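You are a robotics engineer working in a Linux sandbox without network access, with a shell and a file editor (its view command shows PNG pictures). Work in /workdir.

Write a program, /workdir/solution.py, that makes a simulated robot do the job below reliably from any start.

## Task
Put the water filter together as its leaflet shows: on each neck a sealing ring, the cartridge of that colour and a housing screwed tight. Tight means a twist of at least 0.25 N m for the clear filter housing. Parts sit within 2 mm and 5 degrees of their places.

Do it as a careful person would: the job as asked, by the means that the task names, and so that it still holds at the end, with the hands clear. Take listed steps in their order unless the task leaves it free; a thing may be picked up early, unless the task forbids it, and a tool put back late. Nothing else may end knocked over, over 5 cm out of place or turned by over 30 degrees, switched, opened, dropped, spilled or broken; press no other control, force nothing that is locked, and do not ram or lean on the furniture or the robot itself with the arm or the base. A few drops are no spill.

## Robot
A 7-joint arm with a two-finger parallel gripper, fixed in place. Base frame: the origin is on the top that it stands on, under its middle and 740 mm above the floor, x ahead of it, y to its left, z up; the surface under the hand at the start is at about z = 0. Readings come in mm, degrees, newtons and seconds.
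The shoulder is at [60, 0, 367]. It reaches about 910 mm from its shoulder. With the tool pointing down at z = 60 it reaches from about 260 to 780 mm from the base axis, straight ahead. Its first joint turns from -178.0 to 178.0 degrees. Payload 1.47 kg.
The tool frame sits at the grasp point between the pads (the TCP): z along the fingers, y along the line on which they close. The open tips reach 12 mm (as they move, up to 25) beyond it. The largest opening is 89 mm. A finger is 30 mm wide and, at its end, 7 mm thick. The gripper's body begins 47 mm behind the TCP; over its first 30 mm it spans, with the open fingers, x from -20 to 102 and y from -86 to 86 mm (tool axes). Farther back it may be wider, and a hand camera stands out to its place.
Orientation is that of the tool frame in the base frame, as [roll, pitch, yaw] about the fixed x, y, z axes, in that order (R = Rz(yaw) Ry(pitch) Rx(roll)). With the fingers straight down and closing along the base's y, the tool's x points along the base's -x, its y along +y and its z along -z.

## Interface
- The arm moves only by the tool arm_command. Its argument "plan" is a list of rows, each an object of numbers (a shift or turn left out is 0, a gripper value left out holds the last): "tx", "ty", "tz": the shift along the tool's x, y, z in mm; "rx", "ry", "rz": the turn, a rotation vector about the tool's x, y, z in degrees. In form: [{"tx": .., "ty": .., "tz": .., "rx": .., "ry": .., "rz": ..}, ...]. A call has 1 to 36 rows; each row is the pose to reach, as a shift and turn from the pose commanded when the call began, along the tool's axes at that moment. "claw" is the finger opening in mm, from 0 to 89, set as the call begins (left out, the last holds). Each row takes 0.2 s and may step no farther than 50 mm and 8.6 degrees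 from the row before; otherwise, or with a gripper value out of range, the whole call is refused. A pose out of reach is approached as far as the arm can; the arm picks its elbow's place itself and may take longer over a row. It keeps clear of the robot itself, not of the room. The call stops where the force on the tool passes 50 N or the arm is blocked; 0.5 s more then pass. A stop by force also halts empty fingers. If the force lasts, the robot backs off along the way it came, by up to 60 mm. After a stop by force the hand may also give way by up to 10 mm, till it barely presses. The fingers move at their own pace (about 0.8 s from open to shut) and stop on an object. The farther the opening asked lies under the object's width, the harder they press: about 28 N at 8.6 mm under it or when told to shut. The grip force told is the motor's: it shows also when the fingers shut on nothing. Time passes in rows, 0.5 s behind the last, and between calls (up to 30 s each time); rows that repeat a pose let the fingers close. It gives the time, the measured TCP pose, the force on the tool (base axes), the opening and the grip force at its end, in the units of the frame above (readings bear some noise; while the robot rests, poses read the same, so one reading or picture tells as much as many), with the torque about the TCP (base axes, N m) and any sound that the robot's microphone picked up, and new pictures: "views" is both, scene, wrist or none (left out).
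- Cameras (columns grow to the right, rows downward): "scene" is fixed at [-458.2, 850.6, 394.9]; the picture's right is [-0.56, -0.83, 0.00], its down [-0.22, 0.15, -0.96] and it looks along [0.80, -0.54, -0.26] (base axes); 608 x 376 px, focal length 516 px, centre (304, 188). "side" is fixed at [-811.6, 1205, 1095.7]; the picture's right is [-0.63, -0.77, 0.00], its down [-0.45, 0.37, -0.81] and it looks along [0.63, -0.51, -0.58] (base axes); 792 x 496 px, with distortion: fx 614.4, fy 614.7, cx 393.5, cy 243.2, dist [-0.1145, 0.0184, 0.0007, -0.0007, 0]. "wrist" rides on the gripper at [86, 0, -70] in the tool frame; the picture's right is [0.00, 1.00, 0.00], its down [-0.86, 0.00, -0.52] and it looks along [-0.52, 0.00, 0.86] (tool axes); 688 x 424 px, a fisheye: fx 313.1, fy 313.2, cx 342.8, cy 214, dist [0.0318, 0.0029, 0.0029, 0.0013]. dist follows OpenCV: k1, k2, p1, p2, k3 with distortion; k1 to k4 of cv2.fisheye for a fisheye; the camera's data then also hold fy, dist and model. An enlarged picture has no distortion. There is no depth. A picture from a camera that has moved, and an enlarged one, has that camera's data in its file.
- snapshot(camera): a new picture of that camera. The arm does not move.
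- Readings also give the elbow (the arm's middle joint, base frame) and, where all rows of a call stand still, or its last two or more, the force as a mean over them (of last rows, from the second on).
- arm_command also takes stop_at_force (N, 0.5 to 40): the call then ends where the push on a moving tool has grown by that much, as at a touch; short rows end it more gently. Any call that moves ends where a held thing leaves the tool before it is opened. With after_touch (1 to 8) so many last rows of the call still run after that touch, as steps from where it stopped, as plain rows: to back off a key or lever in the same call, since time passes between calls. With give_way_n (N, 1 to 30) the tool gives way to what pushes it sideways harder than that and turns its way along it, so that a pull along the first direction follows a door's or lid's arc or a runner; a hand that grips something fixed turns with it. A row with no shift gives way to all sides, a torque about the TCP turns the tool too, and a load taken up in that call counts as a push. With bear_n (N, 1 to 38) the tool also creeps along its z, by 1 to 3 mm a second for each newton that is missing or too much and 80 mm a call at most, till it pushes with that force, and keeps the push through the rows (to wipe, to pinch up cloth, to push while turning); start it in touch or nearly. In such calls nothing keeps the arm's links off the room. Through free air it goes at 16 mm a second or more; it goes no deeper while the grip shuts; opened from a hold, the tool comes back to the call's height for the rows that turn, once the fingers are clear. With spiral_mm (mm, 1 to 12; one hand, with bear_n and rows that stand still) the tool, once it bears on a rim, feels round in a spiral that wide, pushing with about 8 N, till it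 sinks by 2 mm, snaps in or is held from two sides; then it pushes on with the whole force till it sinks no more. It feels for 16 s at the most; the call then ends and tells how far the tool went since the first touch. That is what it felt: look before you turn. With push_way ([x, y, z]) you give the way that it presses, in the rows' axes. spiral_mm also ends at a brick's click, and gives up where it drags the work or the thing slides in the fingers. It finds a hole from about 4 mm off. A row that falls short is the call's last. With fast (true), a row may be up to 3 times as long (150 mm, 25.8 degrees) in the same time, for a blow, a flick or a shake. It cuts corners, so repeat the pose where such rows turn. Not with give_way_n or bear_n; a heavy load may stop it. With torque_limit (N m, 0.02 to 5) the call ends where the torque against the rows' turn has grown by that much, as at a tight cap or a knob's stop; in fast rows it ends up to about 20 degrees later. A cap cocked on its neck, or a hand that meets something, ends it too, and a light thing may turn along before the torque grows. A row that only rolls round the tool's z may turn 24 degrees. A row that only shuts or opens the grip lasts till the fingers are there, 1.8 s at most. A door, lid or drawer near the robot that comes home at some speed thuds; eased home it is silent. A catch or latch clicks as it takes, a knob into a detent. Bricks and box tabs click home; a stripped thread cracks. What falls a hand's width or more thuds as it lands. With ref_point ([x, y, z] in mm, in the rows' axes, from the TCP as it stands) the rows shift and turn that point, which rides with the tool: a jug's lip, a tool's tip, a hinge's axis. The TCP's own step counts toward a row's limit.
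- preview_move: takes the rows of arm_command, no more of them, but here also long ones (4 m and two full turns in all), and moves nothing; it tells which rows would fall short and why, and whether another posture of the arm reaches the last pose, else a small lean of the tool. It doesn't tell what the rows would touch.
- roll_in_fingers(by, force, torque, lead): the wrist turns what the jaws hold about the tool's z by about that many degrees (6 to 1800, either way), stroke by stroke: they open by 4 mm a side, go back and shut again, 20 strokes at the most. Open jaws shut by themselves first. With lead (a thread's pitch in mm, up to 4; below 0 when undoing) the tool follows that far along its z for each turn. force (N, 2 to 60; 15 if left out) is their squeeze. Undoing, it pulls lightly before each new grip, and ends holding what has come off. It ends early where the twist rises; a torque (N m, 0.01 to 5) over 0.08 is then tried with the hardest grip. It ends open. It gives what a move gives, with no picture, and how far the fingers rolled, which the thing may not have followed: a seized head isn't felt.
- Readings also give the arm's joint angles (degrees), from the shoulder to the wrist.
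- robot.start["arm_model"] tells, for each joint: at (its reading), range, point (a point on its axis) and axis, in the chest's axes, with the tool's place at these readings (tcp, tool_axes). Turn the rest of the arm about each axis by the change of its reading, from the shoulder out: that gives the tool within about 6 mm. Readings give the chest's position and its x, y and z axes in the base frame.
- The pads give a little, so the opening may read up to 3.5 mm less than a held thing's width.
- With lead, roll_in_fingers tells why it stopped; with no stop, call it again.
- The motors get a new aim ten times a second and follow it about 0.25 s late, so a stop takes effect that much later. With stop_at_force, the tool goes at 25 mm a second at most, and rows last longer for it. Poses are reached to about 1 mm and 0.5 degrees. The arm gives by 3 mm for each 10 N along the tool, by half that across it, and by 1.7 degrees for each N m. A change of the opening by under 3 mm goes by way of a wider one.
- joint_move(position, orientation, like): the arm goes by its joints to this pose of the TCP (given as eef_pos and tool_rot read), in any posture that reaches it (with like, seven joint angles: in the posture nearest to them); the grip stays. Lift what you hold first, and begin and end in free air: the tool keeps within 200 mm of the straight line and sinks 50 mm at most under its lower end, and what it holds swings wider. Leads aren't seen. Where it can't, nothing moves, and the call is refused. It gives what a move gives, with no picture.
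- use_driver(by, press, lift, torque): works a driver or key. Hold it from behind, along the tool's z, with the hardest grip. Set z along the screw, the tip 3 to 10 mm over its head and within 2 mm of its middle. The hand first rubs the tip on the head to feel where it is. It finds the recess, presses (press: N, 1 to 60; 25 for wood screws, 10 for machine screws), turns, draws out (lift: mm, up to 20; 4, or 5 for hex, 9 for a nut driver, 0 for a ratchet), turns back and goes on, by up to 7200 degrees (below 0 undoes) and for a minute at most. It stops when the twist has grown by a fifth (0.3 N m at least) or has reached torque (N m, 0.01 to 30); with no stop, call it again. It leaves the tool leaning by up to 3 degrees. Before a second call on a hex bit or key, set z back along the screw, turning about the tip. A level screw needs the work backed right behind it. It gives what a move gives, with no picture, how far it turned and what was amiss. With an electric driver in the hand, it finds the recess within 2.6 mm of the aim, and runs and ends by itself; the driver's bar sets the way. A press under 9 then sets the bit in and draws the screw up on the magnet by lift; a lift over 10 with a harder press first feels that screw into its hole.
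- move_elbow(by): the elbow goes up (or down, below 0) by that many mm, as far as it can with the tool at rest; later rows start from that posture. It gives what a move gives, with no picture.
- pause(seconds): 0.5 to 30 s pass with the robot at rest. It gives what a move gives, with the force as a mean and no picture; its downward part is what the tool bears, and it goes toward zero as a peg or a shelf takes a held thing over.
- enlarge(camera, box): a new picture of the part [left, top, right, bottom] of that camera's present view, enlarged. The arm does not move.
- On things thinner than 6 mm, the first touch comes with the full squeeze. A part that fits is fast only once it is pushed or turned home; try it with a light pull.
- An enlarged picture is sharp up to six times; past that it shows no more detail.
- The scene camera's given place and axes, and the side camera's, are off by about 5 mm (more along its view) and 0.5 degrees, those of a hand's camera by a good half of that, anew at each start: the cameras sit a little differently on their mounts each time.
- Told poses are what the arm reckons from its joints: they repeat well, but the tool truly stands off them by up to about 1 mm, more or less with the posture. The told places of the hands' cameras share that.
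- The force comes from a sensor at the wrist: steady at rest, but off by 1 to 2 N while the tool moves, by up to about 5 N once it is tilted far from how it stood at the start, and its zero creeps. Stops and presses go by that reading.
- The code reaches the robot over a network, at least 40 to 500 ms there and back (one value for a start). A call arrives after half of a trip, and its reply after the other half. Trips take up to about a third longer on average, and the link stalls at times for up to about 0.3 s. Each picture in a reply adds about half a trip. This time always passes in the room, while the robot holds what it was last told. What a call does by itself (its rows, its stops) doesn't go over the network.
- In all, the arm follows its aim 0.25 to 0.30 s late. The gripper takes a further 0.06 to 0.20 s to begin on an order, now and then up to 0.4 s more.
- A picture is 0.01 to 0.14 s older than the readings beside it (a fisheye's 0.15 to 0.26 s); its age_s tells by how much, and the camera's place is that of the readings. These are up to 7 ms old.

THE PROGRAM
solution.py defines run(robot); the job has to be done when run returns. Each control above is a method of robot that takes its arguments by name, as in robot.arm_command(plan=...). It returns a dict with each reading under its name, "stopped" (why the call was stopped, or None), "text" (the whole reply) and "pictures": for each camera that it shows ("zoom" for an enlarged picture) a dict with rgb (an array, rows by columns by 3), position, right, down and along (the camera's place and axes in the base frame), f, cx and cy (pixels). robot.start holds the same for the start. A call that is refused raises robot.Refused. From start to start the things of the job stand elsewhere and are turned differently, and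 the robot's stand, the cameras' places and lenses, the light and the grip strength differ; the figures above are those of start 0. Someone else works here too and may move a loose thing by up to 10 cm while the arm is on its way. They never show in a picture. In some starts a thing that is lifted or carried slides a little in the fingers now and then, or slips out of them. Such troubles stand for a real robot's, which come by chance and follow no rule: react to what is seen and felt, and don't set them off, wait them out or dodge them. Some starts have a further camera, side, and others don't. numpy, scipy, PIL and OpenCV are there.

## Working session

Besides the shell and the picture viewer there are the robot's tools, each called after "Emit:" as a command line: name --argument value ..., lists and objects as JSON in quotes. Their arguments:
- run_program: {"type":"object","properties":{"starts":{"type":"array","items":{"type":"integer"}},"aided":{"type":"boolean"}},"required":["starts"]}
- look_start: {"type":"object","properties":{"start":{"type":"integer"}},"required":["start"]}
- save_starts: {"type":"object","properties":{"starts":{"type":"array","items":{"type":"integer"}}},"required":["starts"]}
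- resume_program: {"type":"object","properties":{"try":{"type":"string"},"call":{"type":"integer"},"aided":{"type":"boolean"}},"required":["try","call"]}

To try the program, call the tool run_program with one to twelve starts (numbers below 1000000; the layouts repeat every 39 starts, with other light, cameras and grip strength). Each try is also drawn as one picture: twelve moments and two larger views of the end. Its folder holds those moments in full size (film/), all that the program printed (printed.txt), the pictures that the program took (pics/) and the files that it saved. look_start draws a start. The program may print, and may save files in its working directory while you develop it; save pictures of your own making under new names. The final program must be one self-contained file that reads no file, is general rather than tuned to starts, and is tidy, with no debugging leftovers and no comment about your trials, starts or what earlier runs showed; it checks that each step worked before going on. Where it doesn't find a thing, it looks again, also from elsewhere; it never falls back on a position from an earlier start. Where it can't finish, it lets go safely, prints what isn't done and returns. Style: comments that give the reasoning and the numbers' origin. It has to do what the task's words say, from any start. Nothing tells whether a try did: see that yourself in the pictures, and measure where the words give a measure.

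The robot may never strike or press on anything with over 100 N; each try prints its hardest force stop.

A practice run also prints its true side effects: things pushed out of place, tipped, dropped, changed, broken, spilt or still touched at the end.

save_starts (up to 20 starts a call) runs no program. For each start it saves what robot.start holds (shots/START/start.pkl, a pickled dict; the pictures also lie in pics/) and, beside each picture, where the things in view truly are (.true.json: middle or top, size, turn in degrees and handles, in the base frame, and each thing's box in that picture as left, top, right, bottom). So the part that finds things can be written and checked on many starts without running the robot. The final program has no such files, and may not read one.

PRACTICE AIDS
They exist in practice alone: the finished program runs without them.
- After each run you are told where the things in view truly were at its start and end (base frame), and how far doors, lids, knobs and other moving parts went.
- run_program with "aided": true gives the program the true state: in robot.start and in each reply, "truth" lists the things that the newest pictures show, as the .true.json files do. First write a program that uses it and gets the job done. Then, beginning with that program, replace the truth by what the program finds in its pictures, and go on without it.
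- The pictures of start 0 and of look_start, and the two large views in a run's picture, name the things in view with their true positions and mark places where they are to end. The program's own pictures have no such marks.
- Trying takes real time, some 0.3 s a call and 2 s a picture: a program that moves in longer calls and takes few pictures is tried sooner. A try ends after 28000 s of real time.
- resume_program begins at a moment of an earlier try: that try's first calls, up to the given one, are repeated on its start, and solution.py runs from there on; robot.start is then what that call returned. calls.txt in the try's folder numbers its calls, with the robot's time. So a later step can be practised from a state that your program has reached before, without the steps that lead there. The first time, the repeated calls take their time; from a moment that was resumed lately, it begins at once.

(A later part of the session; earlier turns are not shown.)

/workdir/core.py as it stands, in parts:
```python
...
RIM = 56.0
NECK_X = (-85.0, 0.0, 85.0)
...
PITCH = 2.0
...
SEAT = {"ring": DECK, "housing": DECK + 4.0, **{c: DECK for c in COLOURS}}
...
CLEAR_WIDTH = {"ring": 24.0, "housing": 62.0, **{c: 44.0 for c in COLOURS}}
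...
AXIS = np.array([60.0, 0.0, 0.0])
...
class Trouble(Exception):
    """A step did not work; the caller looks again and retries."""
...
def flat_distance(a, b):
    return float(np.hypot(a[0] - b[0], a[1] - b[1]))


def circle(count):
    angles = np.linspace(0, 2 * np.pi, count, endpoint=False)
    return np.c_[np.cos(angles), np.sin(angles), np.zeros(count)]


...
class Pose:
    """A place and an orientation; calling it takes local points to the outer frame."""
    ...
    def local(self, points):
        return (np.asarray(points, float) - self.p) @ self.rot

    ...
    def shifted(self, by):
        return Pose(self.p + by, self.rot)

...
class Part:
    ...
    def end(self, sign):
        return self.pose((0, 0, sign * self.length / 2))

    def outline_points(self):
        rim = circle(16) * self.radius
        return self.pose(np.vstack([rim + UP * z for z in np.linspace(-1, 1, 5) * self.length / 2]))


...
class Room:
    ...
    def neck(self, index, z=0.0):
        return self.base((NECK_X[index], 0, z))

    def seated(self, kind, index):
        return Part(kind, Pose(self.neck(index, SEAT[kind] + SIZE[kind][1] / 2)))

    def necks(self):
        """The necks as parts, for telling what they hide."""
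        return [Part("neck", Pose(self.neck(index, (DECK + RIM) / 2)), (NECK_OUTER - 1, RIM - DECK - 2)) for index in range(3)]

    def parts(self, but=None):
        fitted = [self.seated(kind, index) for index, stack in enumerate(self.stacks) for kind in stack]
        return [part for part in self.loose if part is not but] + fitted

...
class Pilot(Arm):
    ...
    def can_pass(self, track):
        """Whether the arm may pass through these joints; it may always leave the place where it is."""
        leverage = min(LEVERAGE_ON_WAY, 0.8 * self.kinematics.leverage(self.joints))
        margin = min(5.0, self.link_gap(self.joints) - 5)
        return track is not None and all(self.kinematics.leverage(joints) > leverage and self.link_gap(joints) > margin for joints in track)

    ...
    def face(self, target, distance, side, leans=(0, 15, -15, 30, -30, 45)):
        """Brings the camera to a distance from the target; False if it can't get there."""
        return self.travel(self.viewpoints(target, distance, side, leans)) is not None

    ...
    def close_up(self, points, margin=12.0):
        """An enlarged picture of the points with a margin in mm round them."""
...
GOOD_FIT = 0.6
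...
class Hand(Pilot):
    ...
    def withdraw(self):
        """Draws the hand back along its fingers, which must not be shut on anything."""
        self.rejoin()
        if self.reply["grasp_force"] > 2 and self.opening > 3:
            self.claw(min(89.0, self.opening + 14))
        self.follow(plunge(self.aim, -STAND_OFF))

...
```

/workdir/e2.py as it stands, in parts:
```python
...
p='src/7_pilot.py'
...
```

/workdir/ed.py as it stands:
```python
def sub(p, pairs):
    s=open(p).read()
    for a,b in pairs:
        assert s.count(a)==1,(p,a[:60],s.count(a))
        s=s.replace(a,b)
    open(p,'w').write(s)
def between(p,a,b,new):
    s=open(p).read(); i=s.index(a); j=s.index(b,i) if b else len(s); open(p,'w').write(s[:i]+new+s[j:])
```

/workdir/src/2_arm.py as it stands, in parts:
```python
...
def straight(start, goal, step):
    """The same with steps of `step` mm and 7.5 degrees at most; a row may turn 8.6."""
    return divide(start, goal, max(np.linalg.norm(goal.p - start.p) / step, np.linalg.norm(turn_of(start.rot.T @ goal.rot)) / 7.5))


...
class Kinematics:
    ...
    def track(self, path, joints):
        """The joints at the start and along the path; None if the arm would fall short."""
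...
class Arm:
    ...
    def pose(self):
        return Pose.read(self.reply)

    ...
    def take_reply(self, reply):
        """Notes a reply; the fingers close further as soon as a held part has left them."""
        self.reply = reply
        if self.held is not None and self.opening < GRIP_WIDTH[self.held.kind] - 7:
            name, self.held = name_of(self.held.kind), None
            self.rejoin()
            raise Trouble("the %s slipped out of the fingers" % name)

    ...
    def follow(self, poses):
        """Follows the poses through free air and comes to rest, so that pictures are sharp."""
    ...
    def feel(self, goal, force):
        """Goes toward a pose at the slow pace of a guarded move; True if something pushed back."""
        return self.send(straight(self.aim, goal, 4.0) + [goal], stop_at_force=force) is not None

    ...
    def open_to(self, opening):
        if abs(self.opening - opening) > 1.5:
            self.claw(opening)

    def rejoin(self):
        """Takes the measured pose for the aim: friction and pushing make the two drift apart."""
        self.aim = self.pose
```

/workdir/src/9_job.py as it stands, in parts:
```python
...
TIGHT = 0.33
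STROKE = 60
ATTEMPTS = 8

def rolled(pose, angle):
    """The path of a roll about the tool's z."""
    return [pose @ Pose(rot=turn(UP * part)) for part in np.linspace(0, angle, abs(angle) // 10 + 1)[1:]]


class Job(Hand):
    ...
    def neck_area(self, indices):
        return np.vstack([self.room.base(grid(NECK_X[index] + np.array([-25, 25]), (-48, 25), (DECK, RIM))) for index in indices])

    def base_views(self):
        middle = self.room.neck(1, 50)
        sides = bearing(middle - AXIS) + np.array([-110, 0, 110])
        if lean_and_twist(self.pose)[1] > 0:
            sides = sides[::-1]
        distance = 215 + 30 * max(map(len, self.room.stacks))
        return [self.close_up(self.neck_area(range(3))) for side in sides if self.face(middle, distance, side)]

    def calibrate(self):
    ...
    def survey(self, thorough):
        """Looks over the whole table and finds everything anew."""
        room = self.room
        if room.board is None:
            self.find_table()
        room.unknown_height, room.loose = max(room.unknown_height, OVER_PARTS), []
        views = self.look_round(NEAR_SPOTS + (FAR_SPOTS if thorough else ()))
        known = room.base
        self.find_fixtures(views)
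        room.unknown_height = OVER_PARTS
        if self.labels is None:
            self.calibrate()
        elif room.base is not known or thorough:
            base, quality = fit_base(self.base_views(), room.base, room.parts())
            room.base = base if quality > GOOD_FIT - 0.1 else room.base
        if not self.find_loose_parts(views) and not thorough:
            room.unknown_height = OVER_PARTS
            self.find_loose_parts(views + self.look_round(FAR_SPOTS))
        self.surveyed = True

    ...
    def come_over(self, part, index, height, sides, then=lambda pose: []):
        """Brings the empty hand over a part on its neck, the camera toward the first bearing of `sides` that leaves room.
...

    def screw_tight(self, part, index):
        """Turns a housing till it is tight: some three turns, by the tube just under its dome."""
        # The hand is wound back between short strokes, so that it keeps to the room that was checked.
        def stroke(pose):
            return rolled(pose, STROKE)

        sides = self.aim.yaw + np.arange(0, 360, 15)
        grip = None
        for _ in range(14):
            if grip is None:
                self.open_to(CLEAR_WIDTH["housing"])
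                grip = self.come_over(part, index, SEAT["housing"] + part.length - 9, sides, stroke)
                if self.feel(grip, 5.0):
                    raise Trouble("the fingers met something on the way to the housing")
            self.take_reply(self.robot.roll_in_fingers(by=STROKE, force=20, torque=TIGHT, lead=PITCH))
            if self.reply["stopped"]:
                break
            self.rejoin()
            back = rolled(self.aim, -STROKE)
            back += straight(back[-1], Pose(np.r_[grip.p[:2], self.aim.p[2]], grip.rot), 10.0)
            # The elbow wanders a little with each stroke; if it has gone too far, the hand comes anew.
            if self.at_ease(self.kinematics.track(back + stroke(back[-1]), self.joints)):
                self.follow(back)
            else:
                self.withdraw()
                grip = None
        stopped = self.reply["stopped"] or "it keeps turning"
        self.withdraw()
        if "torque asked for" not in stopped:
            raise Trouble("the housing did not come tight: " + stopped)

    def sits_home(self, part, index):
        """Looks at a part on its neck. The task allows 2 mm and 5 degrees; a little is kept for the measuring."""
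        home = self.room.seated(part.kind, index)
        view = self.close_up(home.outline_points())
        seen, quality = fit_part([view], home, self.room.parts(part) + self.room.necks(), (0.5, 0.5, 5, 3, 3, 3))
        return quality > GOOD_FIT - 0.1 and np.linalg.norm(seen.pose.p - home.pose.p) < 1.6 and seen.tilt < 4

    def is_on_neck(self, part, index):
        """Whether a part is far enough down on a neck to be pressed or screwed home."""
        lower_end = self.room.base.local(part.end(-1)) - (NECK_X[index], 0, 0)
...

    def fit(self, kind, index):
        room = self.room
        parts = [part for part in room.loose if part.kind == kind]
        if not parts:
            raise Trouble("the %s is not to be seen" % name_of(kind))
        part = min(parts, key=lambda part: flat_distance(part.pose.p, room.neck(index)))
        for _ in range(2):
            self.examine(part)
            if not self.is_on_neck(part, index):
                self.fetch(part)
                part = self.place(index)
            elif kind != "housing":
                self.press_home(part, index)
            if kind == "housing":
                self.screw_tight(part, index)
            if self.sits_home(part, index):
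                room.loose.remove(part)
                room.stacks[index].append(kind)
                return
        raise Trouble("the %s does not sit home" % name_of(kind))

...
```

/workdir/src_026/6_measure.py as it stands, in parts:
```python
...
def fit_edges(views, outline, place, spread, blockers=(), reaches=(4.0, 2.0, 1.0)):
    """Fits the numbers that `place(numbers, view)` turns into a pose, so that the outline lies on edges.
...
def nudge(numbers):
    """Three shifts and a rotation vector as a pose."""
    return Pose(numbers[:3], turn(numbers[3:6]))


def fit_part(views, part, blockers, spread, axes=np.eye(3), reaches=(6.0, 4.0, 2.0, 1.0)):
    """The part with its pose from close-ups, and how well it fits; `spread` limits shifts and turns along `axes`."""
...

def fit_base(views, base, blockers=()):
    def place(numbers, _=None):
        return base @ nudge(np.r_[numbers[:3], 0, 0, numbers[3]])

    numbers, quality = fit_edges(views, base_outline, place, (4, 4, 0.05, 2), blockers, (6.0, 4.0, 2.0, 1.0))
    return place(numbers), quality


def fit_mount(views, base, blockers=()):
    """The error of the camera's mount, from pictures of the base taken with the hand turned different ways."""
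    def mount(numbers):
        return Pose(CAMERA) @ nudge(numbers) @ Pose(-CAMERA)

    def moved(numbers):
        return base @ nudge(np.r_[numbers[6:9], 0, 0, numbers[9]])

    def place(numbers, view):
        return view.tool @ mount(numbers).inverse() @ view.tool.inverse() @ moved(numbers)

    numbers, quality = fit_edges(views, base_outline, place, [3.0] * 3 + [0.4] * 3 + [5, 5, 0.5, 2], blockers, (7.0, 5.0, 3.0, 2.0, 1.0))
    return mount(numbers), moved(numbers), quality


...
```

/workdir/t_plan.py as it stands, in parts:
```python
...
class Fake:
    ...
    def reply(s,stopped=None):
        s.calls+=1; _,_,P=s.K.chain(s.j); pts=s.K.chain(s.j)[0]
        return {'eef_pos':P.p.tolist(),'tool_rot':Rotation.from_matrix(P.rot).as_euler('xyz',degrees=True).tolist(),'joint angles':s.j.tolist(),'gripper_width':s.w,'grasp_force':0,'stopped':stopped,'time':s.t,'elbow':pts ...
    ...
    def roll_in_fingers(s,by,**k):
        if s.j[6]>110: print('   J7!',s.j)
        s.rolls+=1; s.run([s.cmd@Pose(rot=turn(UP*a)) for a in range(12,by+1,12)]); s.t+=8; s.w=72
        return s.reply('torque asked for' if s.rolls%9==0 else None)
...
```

```bash
cd /workdir && grep -n "screw_tight" runs/030_start52/log.txt | head; awk '/>screw_tight/{c++} c==1' runs/030_start52/log.txt | head -70 | cut -c1-230
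```

```text
496: 378   613  920  >screw_tight (housing@[235.3 -73.9 100.9]/[-0. -0. 57.], 0)
655: 572  1029 1522  >screw_tight (housing@[241.9 -57.6  94.4]/[ 0. -0. 57.], 0)
719: 618  1122 1663  >screw_tight (housing@[ 183.8 -119.5  100.4]/[ 0.  0. 57.], 1)
 378   613  920  >screw_tight (housing@[235.3 -73.9 100.9]/[-0. -0. 57.], 0)
 380   619  928   travel  -> P[235.1 -74.3 187. ]/y-105.3/l0 | P[235.4 -74.1 187. ]/y-105.4/l0 w61.9 F [ 1.3 -0.2  0.2] J [ 71. -54. -68. 162. 123. -62. -23.] None
 381   623  932   feel (P[235.1 -74.3 137. ]/y-105.3/l0) -> False | P[235.2 -74.  136.6]/y-105.1/l0 w61.9 F [ 1.  -0.2  1. ] J [ 77. -48. -80. 165. 112. -52. -16.] None
 382   623  951   roll_in_fingers [235.5 -72.9 136.2] [ 68. -11. -81. 157. 155. -27.  54.] [ 3. 15.  0.] 120.00 2 None
 384   634  954   claw (62.00) -> None | P[235.6 -73.  186.4]/y134.8/l0 w61.5 F [ 0.8 -0.5  0.4] J [ 48. -23. -56. 156. 150. -41.  62.] None
 386   642  969   joint_move [234.6 -74.1 346. ] [ 70. -60. -44. 144. 143. -88.  16.] [ 0. 12.  1.] None None None
 388   646  972   travel  -> P[235.1 -74.3 187. ]/y-150.3/l0 | P[235.7 -74.9 187.8]/y-150.3/l0 w61.5 F [0.6 0.  0.4] J [ 70. -52. -67. 162. 124. -60.  20.] None
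 389   650  975   feel (P[235.1 -74.3 137. ]/y-150.3/l0) -> False | P[235.7 -74.9 137.2]/y-150.3/l0 w61.5 F [0.7 0.1 0.4] J [ 76. -45. -79. 165. 114. -50.  27.] None
 390   650  994   roll_in_fingers [236.5 -72.9 136.9] [ 66.  -7. -82. 156. 164. -26.  88.] [ 0. 16.  0.] 120.00 2 None
 392   661  998   claw (62.00) -> None | P[236.6 -73.4 187.3]/y89.8/l0 w61.9 F [1.  0.3 0.5] J [ 41. -19. -52. 155. 155. -39. 100.] None
 394   668 1009   joint_move [226.3 -72.6 355.2] [ 51. -48. -39. 142. 152. -80.  66.] [ 4. 13.  0.] None None None
 395   669 1010   joint_move [234.6 -74.1 346.4] [ 70. -61. -44. 144. 143. -88.  31.] [ 5. 15.  0.] None None None
 397   673 1012   travel  -> P[235.1 -74.3 187. ]/y-165.3/l0 | P[235.2 -75.1 187.5]/y-165.3/l0 w61.9 F [ 0.8 -0.6  0.6] J [ 69. -51. -67. 162. 124. -60.  35.] None
 398   677 1015   feel (P[235.1 -74.3 137. ]/y-165.3/l0) -> False | P[235.3 -74.9 137.6]/y-165.4/l0 w61.9 F [ 0.8 -0.1  0.5] J [ 76. -45. -79. 165. 115. -50.  42.] None
 399   677 1035   roll_in_fingers [236.  -72.2 137.8] [ 62.  -6. -79. 156. 166. -26. 102.] [ 2. 12.  0.] 120.00 2 None
 401   688 1037   claw (62.00) -> None | P[236.6 -72.7 187.5]/y74.4/l1 w61.5 F [ 1.2 -0.3  0.7] J [ 41. -19. -51. 155. 156. -39. 116.] None
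 403   694 1046   joint_move [225.8 -72.9 355.4] [ 52. -48. -39. 142. 152. -80.  74.] [ 7. 17. -1.] None None None
 404   695 1048   joint_move [235.1 -74.7 346.4] [ 70. -60. -44. 144. 143. -88.  31.] [ 5. 17.  0.] None None None
 406   700 1050   travel  -> P[235.1 -74.3 187. ]/y-165.3/l0 | P[234.4 -74.4 187.3]/y-165.3/l0 w61.5 F [1.2 0.  0.5] J [ 69. -51. -67. 162. 124. -60.  35.] None
 407   703 1053   feel (P[235.1 -74.3 137. ]/y-165.3/l0) -> False | P[235.1 -74.4 137.2]/y-165.4/l0 w61.5 F [1.  0.  0.6] J [ 76. -44. -79. 165. 115. -49.  42.] None
 408   703 1073   roll_in_fingers [235.6 -71.4 137.6] [ 62.  -6. -78. 156. 166. -26. 102.] [ 5. 16.  0.] 120.00 2 None
 410   714 1076   claw (62.00) -> None | P[236.1 -71.6 187.5]/y74.7/l0 w61.5 F [ 0.7 -0.3  0.4] J [ 41. -19. -51. 155. 156. -39. 116.] None
 412   720 1087   joint_move [225.6 -72.1 355. ] [ 51. -48. -39. 142. 152. -80.  73.] [ 4. 15.  0.] None None None
 413   722 1088   joint_move [235.5 -74.2 346.7] [ 70. -60. -44. 144. 142. -88.  31.] [ 3. 16.  0.] None None None
 415   726 1090   travel  -> P[235.1 -74.3 187. ]/y-165.3/l0 | P[234.3 -74.5 187.3]/y-165.2/l0 w61.5 F [ 0.6 -0.3  0.7] J [ 69. -51. -67. 162. 124. -60.  35.] None
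 416   730 1094   feel (P[235.1 -74.3 137. ]/y-165.3/l0) -> False | P[234.4 -74.6 137.2]/y-165.2/l0 w61.5 F [ 0.7 -0.2  0.7] J [ 76. -45. -79. 165. 115. -50.  41.] None
 417   730 1113   roll_in_fingers [235.2 -70.3 137. ] [ 63.  -6. -79. 156. 166. -26. 102.] [ 5. 15.  0.] 120.00 2 None
 419   740 1116   claw (62.00) -> None | P[235.2 -70.  187.3]/y75.0/l0 w62.6 F [ 1.  -0.3  0.5] J [ 41. -19. -51. 156. 156. -39. 116.] None
 421   747 1126   joint_move [224.9 -75.7 374.6] [ 52. -48. -38. 139. 152. -83.  73.] [ 7. 14.  0.] None None None
 422   748 1128   joint_move [235.  -74.1 347.3] [ 70. -60. -44. 144. 143. -88.  31.] [ 2. 12.  1.] None None None
 424   752 1130   travel  -> P[235.1 -74.3 187. ]/y-165.3/l0 | P[234.6 -75.1 186.6]/y-165.2/l0 w62.6 F [ 0.7 -0.5  0.7] J [ 69. -51. -67. 162. 124. -60.  35.] None
 425   756 1135   feel (P[235.1 -74.3 137. ]/y-165.3/l0) -> False | P[235.1 -74.8 137.1]/y-165.3/l0 w62.6 F [ 0.6 -0.3  0.5] J [ 76. -45. -79. 165. 114. -49.  42.] None
 426   756 1154   roll_in_fingers [235.8 -71.2 137.5] [ 63.  -6. -79. 156. 165. -26. 103.] [ 8. 14.  0.] 120.00 2 None
 428   767 1156   claw (62.00) -> None | P[235.7 -70.7 186.9]/y74.6/l0 w62.6 F [ 0.5 -0.5  0.5] J [ 42. -19. -52. 156. 155. -39. 117.] None
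 430   772 1166   joint_move [226.4 -72.3 355.6] [ 52. -48. -39. 142. 151. -80.  74.] [ 6. 13.  0.] None None None
 431   774 1169   joint_move [234.9 -74.5 347. ] [ 70. -60. -44. 144. 143. -88.  31.] [ 5. 15.  1.] None None None
 433   778 1171   travel  -> P[235.1 -74.3 187. ]/y-165.3/l0 | P[235.2 -74.4 187.3]/y-165.7/l0 w62.6 F [ 0.7 -0.2  0.6] J [ 69. -51. -67. 162. 124. -60.  36.] None
 434   782 1173   feel (P[235.1 -74.3 137. ]/y-165.3/l0) -> False | P[235.1 -74.7 137. ]/y-165.7/l0 w62.6 F [ 1.2 -0.5  0.9] J [ 76. -44. -79. 165. 115. -49.  42.] None
 435   782 1196   roll_in_fingers [235.7 -71.9 136.9] [ 59.  -6. -76. 156. 166. -25. 102.] [ 3. 16.  0.] 120.00 2 None
 437   792 1199   claw (62.00) -> None | P[235.6 -71.8 186.9]/y74.3/l1 w61.9 F [ 1.1 -0.7  0.9] J [ 40. -20. -50. 156. 156. -39. 116.] None
 439   800 1212   joint_move [224.5 -76.  375.1] [ 51. -48. -37. 139. 152. -83.  73.] [ 6. 16.  1.] None None None
 440   802 1214   joint_move [235.  -74.1 347. ] [ 70. -60. -44. 144. 143. -88.  31.] [ 2. 16.  0.] None None None
 442   806 1216   travel  -> P[235.1 -74.3 187. ]/y-165.3/l0 | P[235.8 -74.6 187.3]/y-165.4/l0 w61.9 F [ 1.1 -0.5  0.8] J [ 70. -51. -67. 162. 124. -60.  36.] None
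 443   809 1219   feel (P[235.1 -74.3 137. ]/y-165.3/l0) -> False | P[235.5 -74.4 137. ]/y-165.4/l0 w61.9 F [ 0.8 -0.5  0.7] J [ 76. -45. -79. 165. 114. -50.  42.] None
 444   809 1241   roll_in_fingers [235.  -70.4 137.9] [ 60.  -6. -76. 156. 167. -26. 101.] [6. 6. 1.] 120.00 2 None
 446   820 1243   claw (62.00) -> None | P[234.7 -70.6 187.6]/y74.4/l0 w61.5 F [ 0.9 -0.1  0.6] J [ 40. -19. -51. 156. 156. -39. 116.] None
 448   826 1253   joint_move [223.8 -76.  375.1] [ 51. -48. -38. 139. 153. -83.  73.] [-1. 14.  1.] None None None
 449   828 1255   joint_move [234.9 -74.4 346.8] [ 70. -60. -44. 144. 143. -88.  31.] [ 6. 14.  1.] None None None
 451   832 1258   travel  -> P[235.1 -74.3 187. ]/y-165.3/l0 | P[234.7 -74.7 187.2]/y-165.3/l0 w61.9 F [ 1.  -0.4  0.8] J [ 69. -51. -67. 162. 124. -60.  35.] None
 452   836 1260   feel (P[235.1 -74.3 137. ]/y-165.3/l0) -> False | P[235.7 -75.1 137. ]/y-165.3/l1 w61.5 F [ 1.  -0.7  0.8] J [ 77. -44. -79. 165. 114. -49.  42.] None
 453   836 1297   roll_in_fingers [233.6 -70.3 137.3] [ 67. -11. -79. 157. 156. -27. 114.] [ 6. 13.  1.] 81.00 3 the twist at the wrist rose to the torque asked for
 454   853 1299  >sits_home (housing@[235.3 -73.9 100.9]/[-0. -0. 57.], 0)
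 455   853 1300   pic enlarge
 455   853 1300   fit_part  -> (housing@[235.  -74.2  91.2]/[ 4. -4. 57.], 0.51)
 455   853 1300  sits_home  -> False
 455   853 1300  >examine (housing@[235.3 -73.9 100.9]/[-0. -0. 57.])
 457   857 1303   travel  -> P[228.5 -76.6 225.6]/y22.1/l0 | P[228.4 -76.7 225.7]/y22.3/l0 w70.7 F [ 0.6 -0.6  0.7] J [ 27. -24. -40. 153. 160. -47. 161.] None
 458   857 1305   pic enlarge
 460   860 1309   joint_move [229.2 -74.9 385.4] [ 24. -34. -27. 134. 164. -77. 122.] [9. 9. 0.] None None None
 461   862 1310   joint_move [230.7 -73.2 385.5] [ 28. -35. -29. 134. 163. -78.  85.] [ 7. 13.  1.] None None None
 462   864 1312   joint_move [231.7 -72.1 385.3] [ 27. -35. -29. 134. 164. -77.  44.] [ 9. 13.  0.] None None None
 463   865 1313   joint_move [233.  -70.2 385.6] [ 29. -35. -30. 134. 163. -78.   6.] [11. 18.  1.] None None None
 464   867 1315   joint_move [234.7 -68.7 385.6] [ 31. -35. -30. 134. 163. -78. -33.] [ 9. 10.  0.] None None None
 465   868 1317   joint_move [236.  -66.1 385.5] [ 33. -35. -31. 134. 162. -78. -72.] [ 3. 15.  1.] None None None
 467   872 1318   travel  -> P[236.3 -66.6 225.6]/y-97.9/l0 | P[237.  -67.2 225.3]/y-98.2/l0 w70.7 F [ 1.  -0.5  0.5] J [ 35. -24. -42. 153. 158. -48. -71.] None
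 468   872 1320   pic enlarge
 468   872 1320   measure_part (housing@[232.6 -69.9  94.6]/[ 0.  0. 57.], 0.91)
 468   872 1320  >take (housing@[232.6 -69.9  94.6]/[ 0.  0. 57.])
 469   874 1321   claw (62.00) -> None | P[237.1 -67.2 225.6]/y-98.2/l0 w61.9 F [ 0.8 -0.4  0.6] J [ 35. -24. -42. 153. 158. -48. -71.] None
 471   877 1326   joint_move [232.2 -69.5 221.3] [ 57. -40. -55. 157. 140. -56. -79.] [ 8. 13.  1.] None None None
```

```bash
cd /workdir && ls runs; grep -n "roll_in_fingers" runs/018_start0/log.txt | head -40 | cut -c1-200; grep -n "roll" runs/018_start0/calls.txt | head -5 | cut -c1-400
```

```text
003_start0
004_start0
005_start0
006_start0
007_start0
008_start0
009_start0
009_start10
010_start0
011_start0
012_start21
013_start29
013_start5
014_start0
014_start16
014_start2
014_start21
014_start26
014_start28
014_start29
014_start31
014_start32
014_start38
014_start4
014_start6
015_start104
015_start39
015_start68
016_start0
017_start0
018_start0
018_start21
018_start28
018_start5
019_start21
020_start0
021_start0
022_start12
023_start12
024_start12
025_start12
026_start13
027_start12
028_start13
029_start13
030_start52
451: 340   556  879   roll_in_fingers [219.2 414.8 135.1] [ 70.  15.  -1. 134.   0.  31. 120.] [5. 4. 1.] 240.00 2 None
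454: 343   574  911   roll_in_fingers [219.8 414.4 133.8] [ 63.  15.   6. 134.  -3.  31. 122.] [3. 7. 1.] 240.00 2 None
458: 347   594  942   roll_in_fingers [219.1 414.8 132.7] [ 62.  15.   7. 134.  -4.  30. 123.] [-1.  5.  1.] 240.00 2 None
461: 350   612  976   roll_in_fingers [219.3 415.  131.5] [ 61.  16.   7. 134.  -4.  31. 122.] [2. 1. 2.] 240.00 2 None
464: 353   630 1022   roll_in_fingers [219.6 415.2 131.5] [ 34.  19.  34. 133. -21.  33. -26.] [0. 5. 1.] 113.00 3 the twist at the wrist rose to the torque asked for
506: 385   699 1103   roll_in_fingers [219.3 330.  136. ] [ 50.   4.  14. 150.  -2.  26. 122.] [2. 3. 1.] 240.00 2 None
511: 390   720 1130   roll_in_fingers [219.2 329.7 135.3] [ 47.   4.  17. 151.  -3.  26. 122.] [2. 3. 1.] 240.00 2 None
516: 395   740 1160   roll_in_fingers [219.3 329.8 134.3] [ 44.   4.  20. 151.  -3.  26. 122.] [1. 2. 1.] 240.00 2 None
521: 400   761 1201   roll_in_fingers [219.1 330.4 132.4] [ 43.   4.  21. 151.  -3.  25. 122.] [1. 3. 1.] 240.00 2 None
526: 405   781 1247   roll_in_fingers [219.5 329.1 131.7] [ 29.   5.  34. 151.  -7.  25. -38.] [-4.  1.  2.] 113.00 3 the twist at the wrist rose to the torque asked for
570: 439   853 1339   roll_in_fingers [218.7 244.6 135.3] [ 14. -12.  48. 164.  22.  26. 104.] [-4.  3.  2.] 240.00 2 None
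575: 444   873 1367   roll_in_fingers [220.1 244.4 134.4] [ 15. -12.  46. 164.  20.  25. 106.] [-6.  3.  3.] 240.00 2 None
580: 449   895 1396   roll_in_fingers [218.9 243.9 133.9] [ 16. -11.  45. 165.  19.  25. 106.] [-4.  2.  2.] 240.00 2 None
583: 452   913 1424   roll_in_fingers [219.1 244.  133.1] [ 18. -11.  43. 165.  19.  24. 106.] [-6. -2.  2.] 240.00 2 None
588: 457   933 1466   roll_in_fingers [218.6 244.5 131.7] [ 39.  -8.  20. 165.   7.  23. -53.] [-9. -1.  2.] 112.00 3 the twist at the wrist rose to the torque asked for
340:340 565.6 s roll_in_fingers
343:343 583.7 s roll_in_fingers
347:347 603.3 s roll_in_fingers
350:350 621.7 s roll_in_fingers
353:353 646.9 s roll_in_fingers
```

```bash
cd /workdir && cat ed.py && cat > e4.py <<'EOF'
from ed import *
between('src/9_job.py', '    def screw_tight(self, part, index):', '    def fit(self, kind, index):', '''    def screw_tight(self, part, index):
        """Turns a housing till it is tight, by the tube just under its dome."""
        # The hand is wound back between short strokes, so that it keeps to the room that was checked.
        # Near the robot the whole wrist swings along and drags the base, so they are shorter still there.
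        stroke = 120 if flat_distance(part.pose.p, AXIS) > 260 else 60
        sides = self.aim.yaw + np.arange(0, 360, 15)
        grip = None
        for _ in range(MOST_TURNING // stroke):
            if grip is None:
                self.open_to(CLEAR_WIDTH["housing"])
                grip = self.come_over(part, index, SEAT["housing"] + part.length - 9, sides, lambda pose: rolled(pose, stroke))
                if self.feel(grip, 5.0):
                    raise Trouble("the fingers met something on the way to the housing")
            self.take_reply(self.robot.roll_in_fingers(by=stroke, force=20, torque=TIGHT, lead=PITCH))
            if self.reply["stopped"]:
                break
            self.rejoin()
            back = straight(self.aim, Pose(np.r_[grip.p[:2], self.aim.p[2]], grip.rot), 10.0)
            # The elbow wanders a little with each stroke; if it has gone too far, the hand comes anew.
            if self.can_pass(self.kinematics.track(back + rolled(back[-1], stroke), self.joints)):
                self.follow(back)
            else:
                self.withdraw()
                grip = None
        stopped = self.reply["stopped"] or "it keeps turning"
        self.withdraw()
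        if "torque asked for" not in stopped:
            raise Trouble("the housing did not come tight: " + stopped)

    def shows_home(self, views, part, index):
        """Whether pictures show a part in its place. The task allows 2 mm and 5 degrees; a little is kept for the measuring."""
        home = self.room.seated(part.kind, index)
        seen, quality = fit_part(views, home, self.room.parts(part) + self.room.necks(), (0.5, 0.5, 5, 3, 3, 3))
        return quality > GOOD_FIT and np.linalg.norm(seen.pose.p - home.pose.p) < 1.6 and seen.tilt < 4

    def sits_home(self, part, index):
        """Looks at a part on its neck. In doubt the base is measured anew, since it is loose and may have been dragged."""
        if self.shows_home([self.close_up(self.room.seated(part.kind, index).outline_points())], part, index):
            return True
        return self.shows_home(self.measure_base(), part, index)

    def is_on_neck(self, part, index):
        """Whether a part is far enough down on a neck to be pressed or screwed home; so low, it can't be far off the middle."""
        lower_end = self.room.base.local(part.end(-1)) - (NECK_X[index], 0, 0)
        return np.hypot(*lower_end[:2]) < 10 and lower_end[2] < RIM - 2 and part.tilt < (30 if part.kind == "ring" else 8)

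''')
sub('src/9_job.py', [
('STROKE = 60\n', '# A housing seats after three turns; it is given five at most.\nMOST_TURNING = 1800\n'),
('''        distance = 215 + 30 * max(map(len, self.room.stacks))
        return [self.close_up(self.neck_area(range(3))) for side in sides if self.face(middle, distance, side)]
''', '''        level = min(map(len, self.room.stacks))
        area = np.vstack([self.neck_area(range(3))] + [self.room.neck(index, (RIM, 120, 150)[level]) for index in range(3)])
        return [self.close_up(area) for side in sides if self.face(middle, 215 + 35 * level, side)]

    def measure_base(self):
        """Finds the base's place anew, and gives the pictures."""
        views = self.base_views()
        base, quality = fit_base(views, self.room.base, self.room.parts())
        if quality < GOOD_FIT - 0.1:
            raise Trouble("the filter base could not be measured")
        self.room.base = base
        return views
'''),
('''        known = room.base
''', ''),
('''        elif room.base is not known or thorough:
            base, quality = fit_base(self.base_views(), room.base, room.parts())
            room.base = base if quality > GOOD_FIT - 0.1 else room.base
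''', '''        else:
            with suppress(Trouble):
                self.measure_base()
'''),
])
between('src/6_measure.py', 'def fit_base(views, base, blockers=()):', 'def fit_mount(', '''def fit_base(views, base, blockers=()):
    """The base's pose and how well it fits. Edges are only found within some 5 mm, so other starts round about are tried too."""
    best = base, 0.0
    for shift in np.vstack([np.zeros(3), circle(6) * 7]):
        def place(numbers, _=None, start=base.shifted(shift)):
            return start @ nudge(np.r_[numbers[:3], 0, 0, numbers[3]])

        numbers, quality = fit_edges(views, base_outline, place, (4, 4, 0.05, 2), blockers, (6.0, 4.0, 2.0, 1.0))
        best = max(best, (place(numbers), quality), key=lambda fit: fit[1])
        if best[1] > 0.7:
            break
    return best


''')
EOF
python3 e4.py && ./build.sh && grep -h "fit_base\|sits_home  " runs/030_start52/log.txt runs/018_start*/log.txt runs/026_start13/log.txt | cut -c1-120 | awk '{$1="";$2="";$3="";print}' | head -90; grep -h -B1 "sits_home  " runs/030_start52/log.txt runs/018_start*/log.txt | grep fit_part | cut -c16-140
```

```text
def sub(p, pairs):
    s=open(p).read()
    for a,b in pairs:
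        assert s.count(a)==1,(p,a[:60],s.count(a))
        s=s.replace(a,b)
    open(p,'w').write(s)
def between(p,a,b,new):
    s=open(p).read(); i=s.index(a); j=s.index(b,i) if b else len(s); open(p,'w').write(s[:i]+new+s[j:])
   fit_base -> (P[ 174.9 -133.3 -0. ]/y-135.2/l0, 0.97)
   sits_home -> True
   fit_base -> (P[ 174.9 -133.9 -0. ]/y-135.3/l0, 0.98)
   sits_home -> False
   sits_home -> True
   fit_base -> (P[ 175.3 -134.3 -0. ]/y-135.3/l0, 0.74)
   sits_home -> False
   sits_home -> False
   sits_home -> True
   fit_base -> (P[ 174.7 -133.7 -0. ]/y-135.2/l0, 0.79)
   sits_home -> True
   fit_base -> (P[ 175. -133.9 -0. ]/y-135.2/l0, 0.81)
   sits_home -> True
   fit_base -> (P[ 175.5 -134.1 -0. ]/y-135.2/l0, 0.74)
   sits_home -> True
   fit_base -> (P[ 174.7 -134.1 -0. ]/y-135.2/l0, 0.91)
   sits_home -> False
   fit_base -> (P[ 183.9 -119.6 -0. ]/y-133.4/l0, 0.84)
   sits_home -> True
   fit_base -> (P[ 184.1 -119.4 -0. ]/y-133.4/l0, 0.94)
   sits_home -> True
   fit_base -> (P[ 183.7 -119.6 -0. ]/y-133.4/l0, 0.96)
   fit_base -> (P[ 183.8 -119.5 -0. ]/y-133.4/l0, 0.95)
   fit_base -> (P[ 183.7 -119.6 -0. ]/y-133.4/l0, 0.96)
   fit_base -> (P[ 183.5 -119.6 -0. ]/y-133.4/l0, 0.95)
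   fit_base -> (P[ 183.7 -119.6 0. ]/y-133.4/l0, 0.96)
   fit_base -> (P[ 183.8 -119.3 0. ]/y-133.4/l0, 0.95)
   fit_base -> (P[219.4 330.5 0. ]/y-90.0/l0, 0.99)
   sits_home -> False
   sits_home -> True
   fit_base -> (P[219.4 330.4 0. ]/y-90.0/l0, 0.93)
   sits_home -> True
   fit_base -> (P[219.4 330.2 0. ]/y-89.9/l0, 0.95)
   sits_home -> False
   sits_home -> False
   sits_home -> False
   sits_home -> True
   fit_base -> (P[219.5 330.3 0. ]/y-90.0/l0, 1.00)
   fit_base -> (P[219.3 330.2 0. ]/y-90.0/l0, 1.00)
   sits_home -> True
   fit_base -> (P[219. 330.3 0. ]/y-90.0/l0, 1.00)
   sits_home -> True
   fit_base -> (P[219.3 330.4 0. ]/y-90.0/l0, 1.00)
   sits_home -> True
   fit_base -> (P[219.2 330.2 0. ]/y-90.0/l0, 0.99)
   sits_home -> True
   fit_base -> (P[219.7 330.5 0. ]/y-90.1/l0, 1.00)
   sits_home -> True
   fit_base -> (P[219.4 329.7 0. ]/y-90.2/l0, 1.00)
   sits_home -> True
   fit_base -> (P[ 31.1 -219.5 0. ]/y-179.8/l0, 0.99)
   sits_home -> True
   fit_base -> (P[ 31. -219. 0.]/y-179.8/l0, 0.95)
   sits_home -> False
   fit_base -> (P[ 30.2 -223.3 0. ]/y179.6/l0, 0.93)
   fit_base -> (P[ 30.3 -223.4 0.1]/y179.6/l0, 0.91)
   fit_base -> (P[ 30.4 -223.3 0.1]/y179.6/l0, 0.91)
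   fit_base -> (P[ 30.1 -223.2 0.1]/y179.6/l0, 0.91)
   fit_base -> (P[ 30.1 -223.3 0.1]/y179.6/l0, 0.92)
   fit_base -> (P[ 30. -223.2 0.1]/y179.6/l0, 0.91)
   fit_base -> (P[ 329.7 -219.9 0.1]/y179.9/l0, 0.99)
   sits_home -> True
   fit_base -> (P[ 329.7 -219.8 0.1]/y179.9/l0, 0.95)
   sits_home -> True
   fit_base -> (P[ 329.9 -219.9 0. ]/y-180.0/l0, 0.96)
   sits_home -> True
   fit_base -> (P[ 329.7 -220. 0. ]/y179.9/l0, 1.00)
   sits_home -> True
   fit_base -> (P[ 329.5 -219.6 0. ]/y180.0/l0, 0.99)
   sits_home -> True
   fit_base -> (P[ 329.8 -219.7 0. ]/y180.0/l0, 0.95)
   sits_home -> True
   fit_base -> (P[ 329.8 -219.6 0. ]/y180.0/l0, 1.00)
   sits_home -> True
   fit_base -> (P[ 329.7 -219.4 0. ]/y-179.9/l0, 1.00)
   sits_home -> True
   fit_base -> (P[ 329.2 -219.4 0. ]/y-179.9/l0, 1.00)
   fit_base -> (P[ 329.2 -219.4 0.1]/y-179.9/l0, 1.00)
   fit_base -> (P[ 329.4 -219.6 0.1]/y-179.9/l0, 1.00)
   sits_home -> True
   fit_base -> (P[ 330.4 -217.8 0.1]/y179.9/l0, 1.00)
   sits_home -> True
   fit_base -> (P[ 330.7 -217.9 0.1]/y179.9/l0, 0.94)
   sits_home -> True
   fit_base -> (P[ 330.3 -217.8 0.1]/y180.0/l0, 0.97)
   sits_home -> True
   fit_base -> (P[ 330.7 -217.9 0.1]/y180.0/l0, 0.99)
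   fit_base -> (P[ 331.2 -218.1 0.1]/y180.0/l0, 0.99)
   fit_base -> (P[ 330.7 -218. 0.1]/y180.0/l0, 0.98)
   !fit_base ValueError('need at least one array to concatenate')
   fit_part  -> (ring@[235.  -73.3  41.7]/[-1. -0. 57.], 1.00)
   fit_part  -> (ring@[ 175.1 -133.4   46.8]/[-3.  7. 57.], 0.81)
   fit_part  -> (ring@[ 175.1 -133.9   41.7]/[ 1. -0. 57.], 1.00)
   fit_part  -> (ring@[ 114.8 -194.1   42.7]/[-3.  0. 57.], 0.33)
   fit_part  -> (ring@[ 114.8 -193.7   44.9]/[-1.  2. 57.], 0.79)
   fit_part  -> (ring@[ 114.9 -193.8   41.9]/[ 0. -0. 57.], 0.95)
   fit_part  -> (white@[235.2 -74.   79.6]/[ 0.  0. 57.], 0.95)
   fit_part  -> (black@[ 175.1 -133.9   78.9]/[-0.  0. 57.], 0.92)
   fit_part  -> (orange@[ 114.9 -193.9   79.7]/[ 0.  0. 57.], 1.00)
   fit_part  -> (housing@[235.  -74.2  91.2]/[ 4. -4. 57.], 0.51)
   fit_part  -> (housing@[242.1 -57.8  94.8]/[-0.  0. 57.], 0.98)
   fit_part  -> (housing@[ 184.  -119.3   94.7]/[ 0. -0. 57.], 0.89)
   fit_part  -> (ring@[219.8 415.8  50.3]/[ 6.  5. 57.], 0.76)
   fit_part  -> (ring@[219.1 415.3  42.5]/[ 0.  0. 57.], 0.96)
   fit_part  -> (ring@[219.3 330.3  42.1]/[-1.  0. 57.], 0.93)
   fit_part  -> (ring@[219.8 245.5  49.3]/[ 6. 11. 56.], 0.85)
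   fit_part  -> (ring@[219.1 245.2  45.2]/[-2. -0. 57.], 0.62)
   fit_part  -> (ring@[219.2 245.1  44.6]/[-2. -0. 57.], 0.68)
   fit_part  -> (ring@[219.5 244.8  42.6]/[ 0. -0. 57.], 0.96)
   fit_part  -> (white@[219.5 415.4  79.5]/[-0.  0. 57.], 0.96)
   fit_part  -> (black@[219.2 330.7  79.4]/[ 0.  0. 57.], 0.96)
   fit_part  -> (orange@[219.  245.7  80. ]/[-0.  0. 57.], 1.00)
   fit_part  -> (housing@[219.7 415.4  94.9]/[ 0.  0. 57.], 0.90)
   fit_part  -> (housing@[219.8 330.3  95.3]/[ 0.  0. 57.], 0.88)
   fit_part  -> (housing@[219.  244.5  94.7]/[ 0.  0. 57.], 0.88)
   fit_part  -> (ring@[ 115.7 -219.1   41.7]/[-1.  1. 57.], 0.98)
   fit_part  -> (ring@[  31.  -219.2   46.2]/[ 2. -0. 57.], 0.49)
   fit_part  -> (ring@[ 415.2 -219.7   41.9]/[ 0.  1. 57.], 0.95)
   fit_part  -> (ring@[ 329.9 -219.5   41.7]/[ 0.  1. 57.], 1.00)
   fit_part  -> (ring@[ 244.8 -220.1   42.4]/[ 0. -0. 57.], 0.98)
   fit_part  -> (white@[ 415.  -220.3   79.8]/[ 0.  0. 57.], 0.96)
   fit_part  -> (black@[ 329.9 -219.9   79.3]/[ 0. -0. 57.], 0.95)
   fit_part  -> (orange@[ 244.8 -219.6   80.3]/[ 0. -0. 57.], 1.00)
   fit_part  -> (housing@[ 414.8 -219.6   95.3]/[ 0. -0. 57.], 0.92)
   fit_part  -> (housing@[ 329.4 -219.5   95.1]/[ 0. -0. 57.], 0.90)
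   fit_part  -> (housing@[ 244.1 -219.4   95. ]/[ 0. -0. 57.], 0.89)
   fit_part  -> (ring@[ 415.4 -217.6   41.6]/[-0.  1. 57.], 0.98)
   fit_part  -> (ring@[ 331.2 -217.7   41.7]/[ 0.  1. 57.], 0.91)
   fit_part  -> (ring@[ 245.5 -217.7   42. ]/[-0.  1. 57.], 0.95)
```

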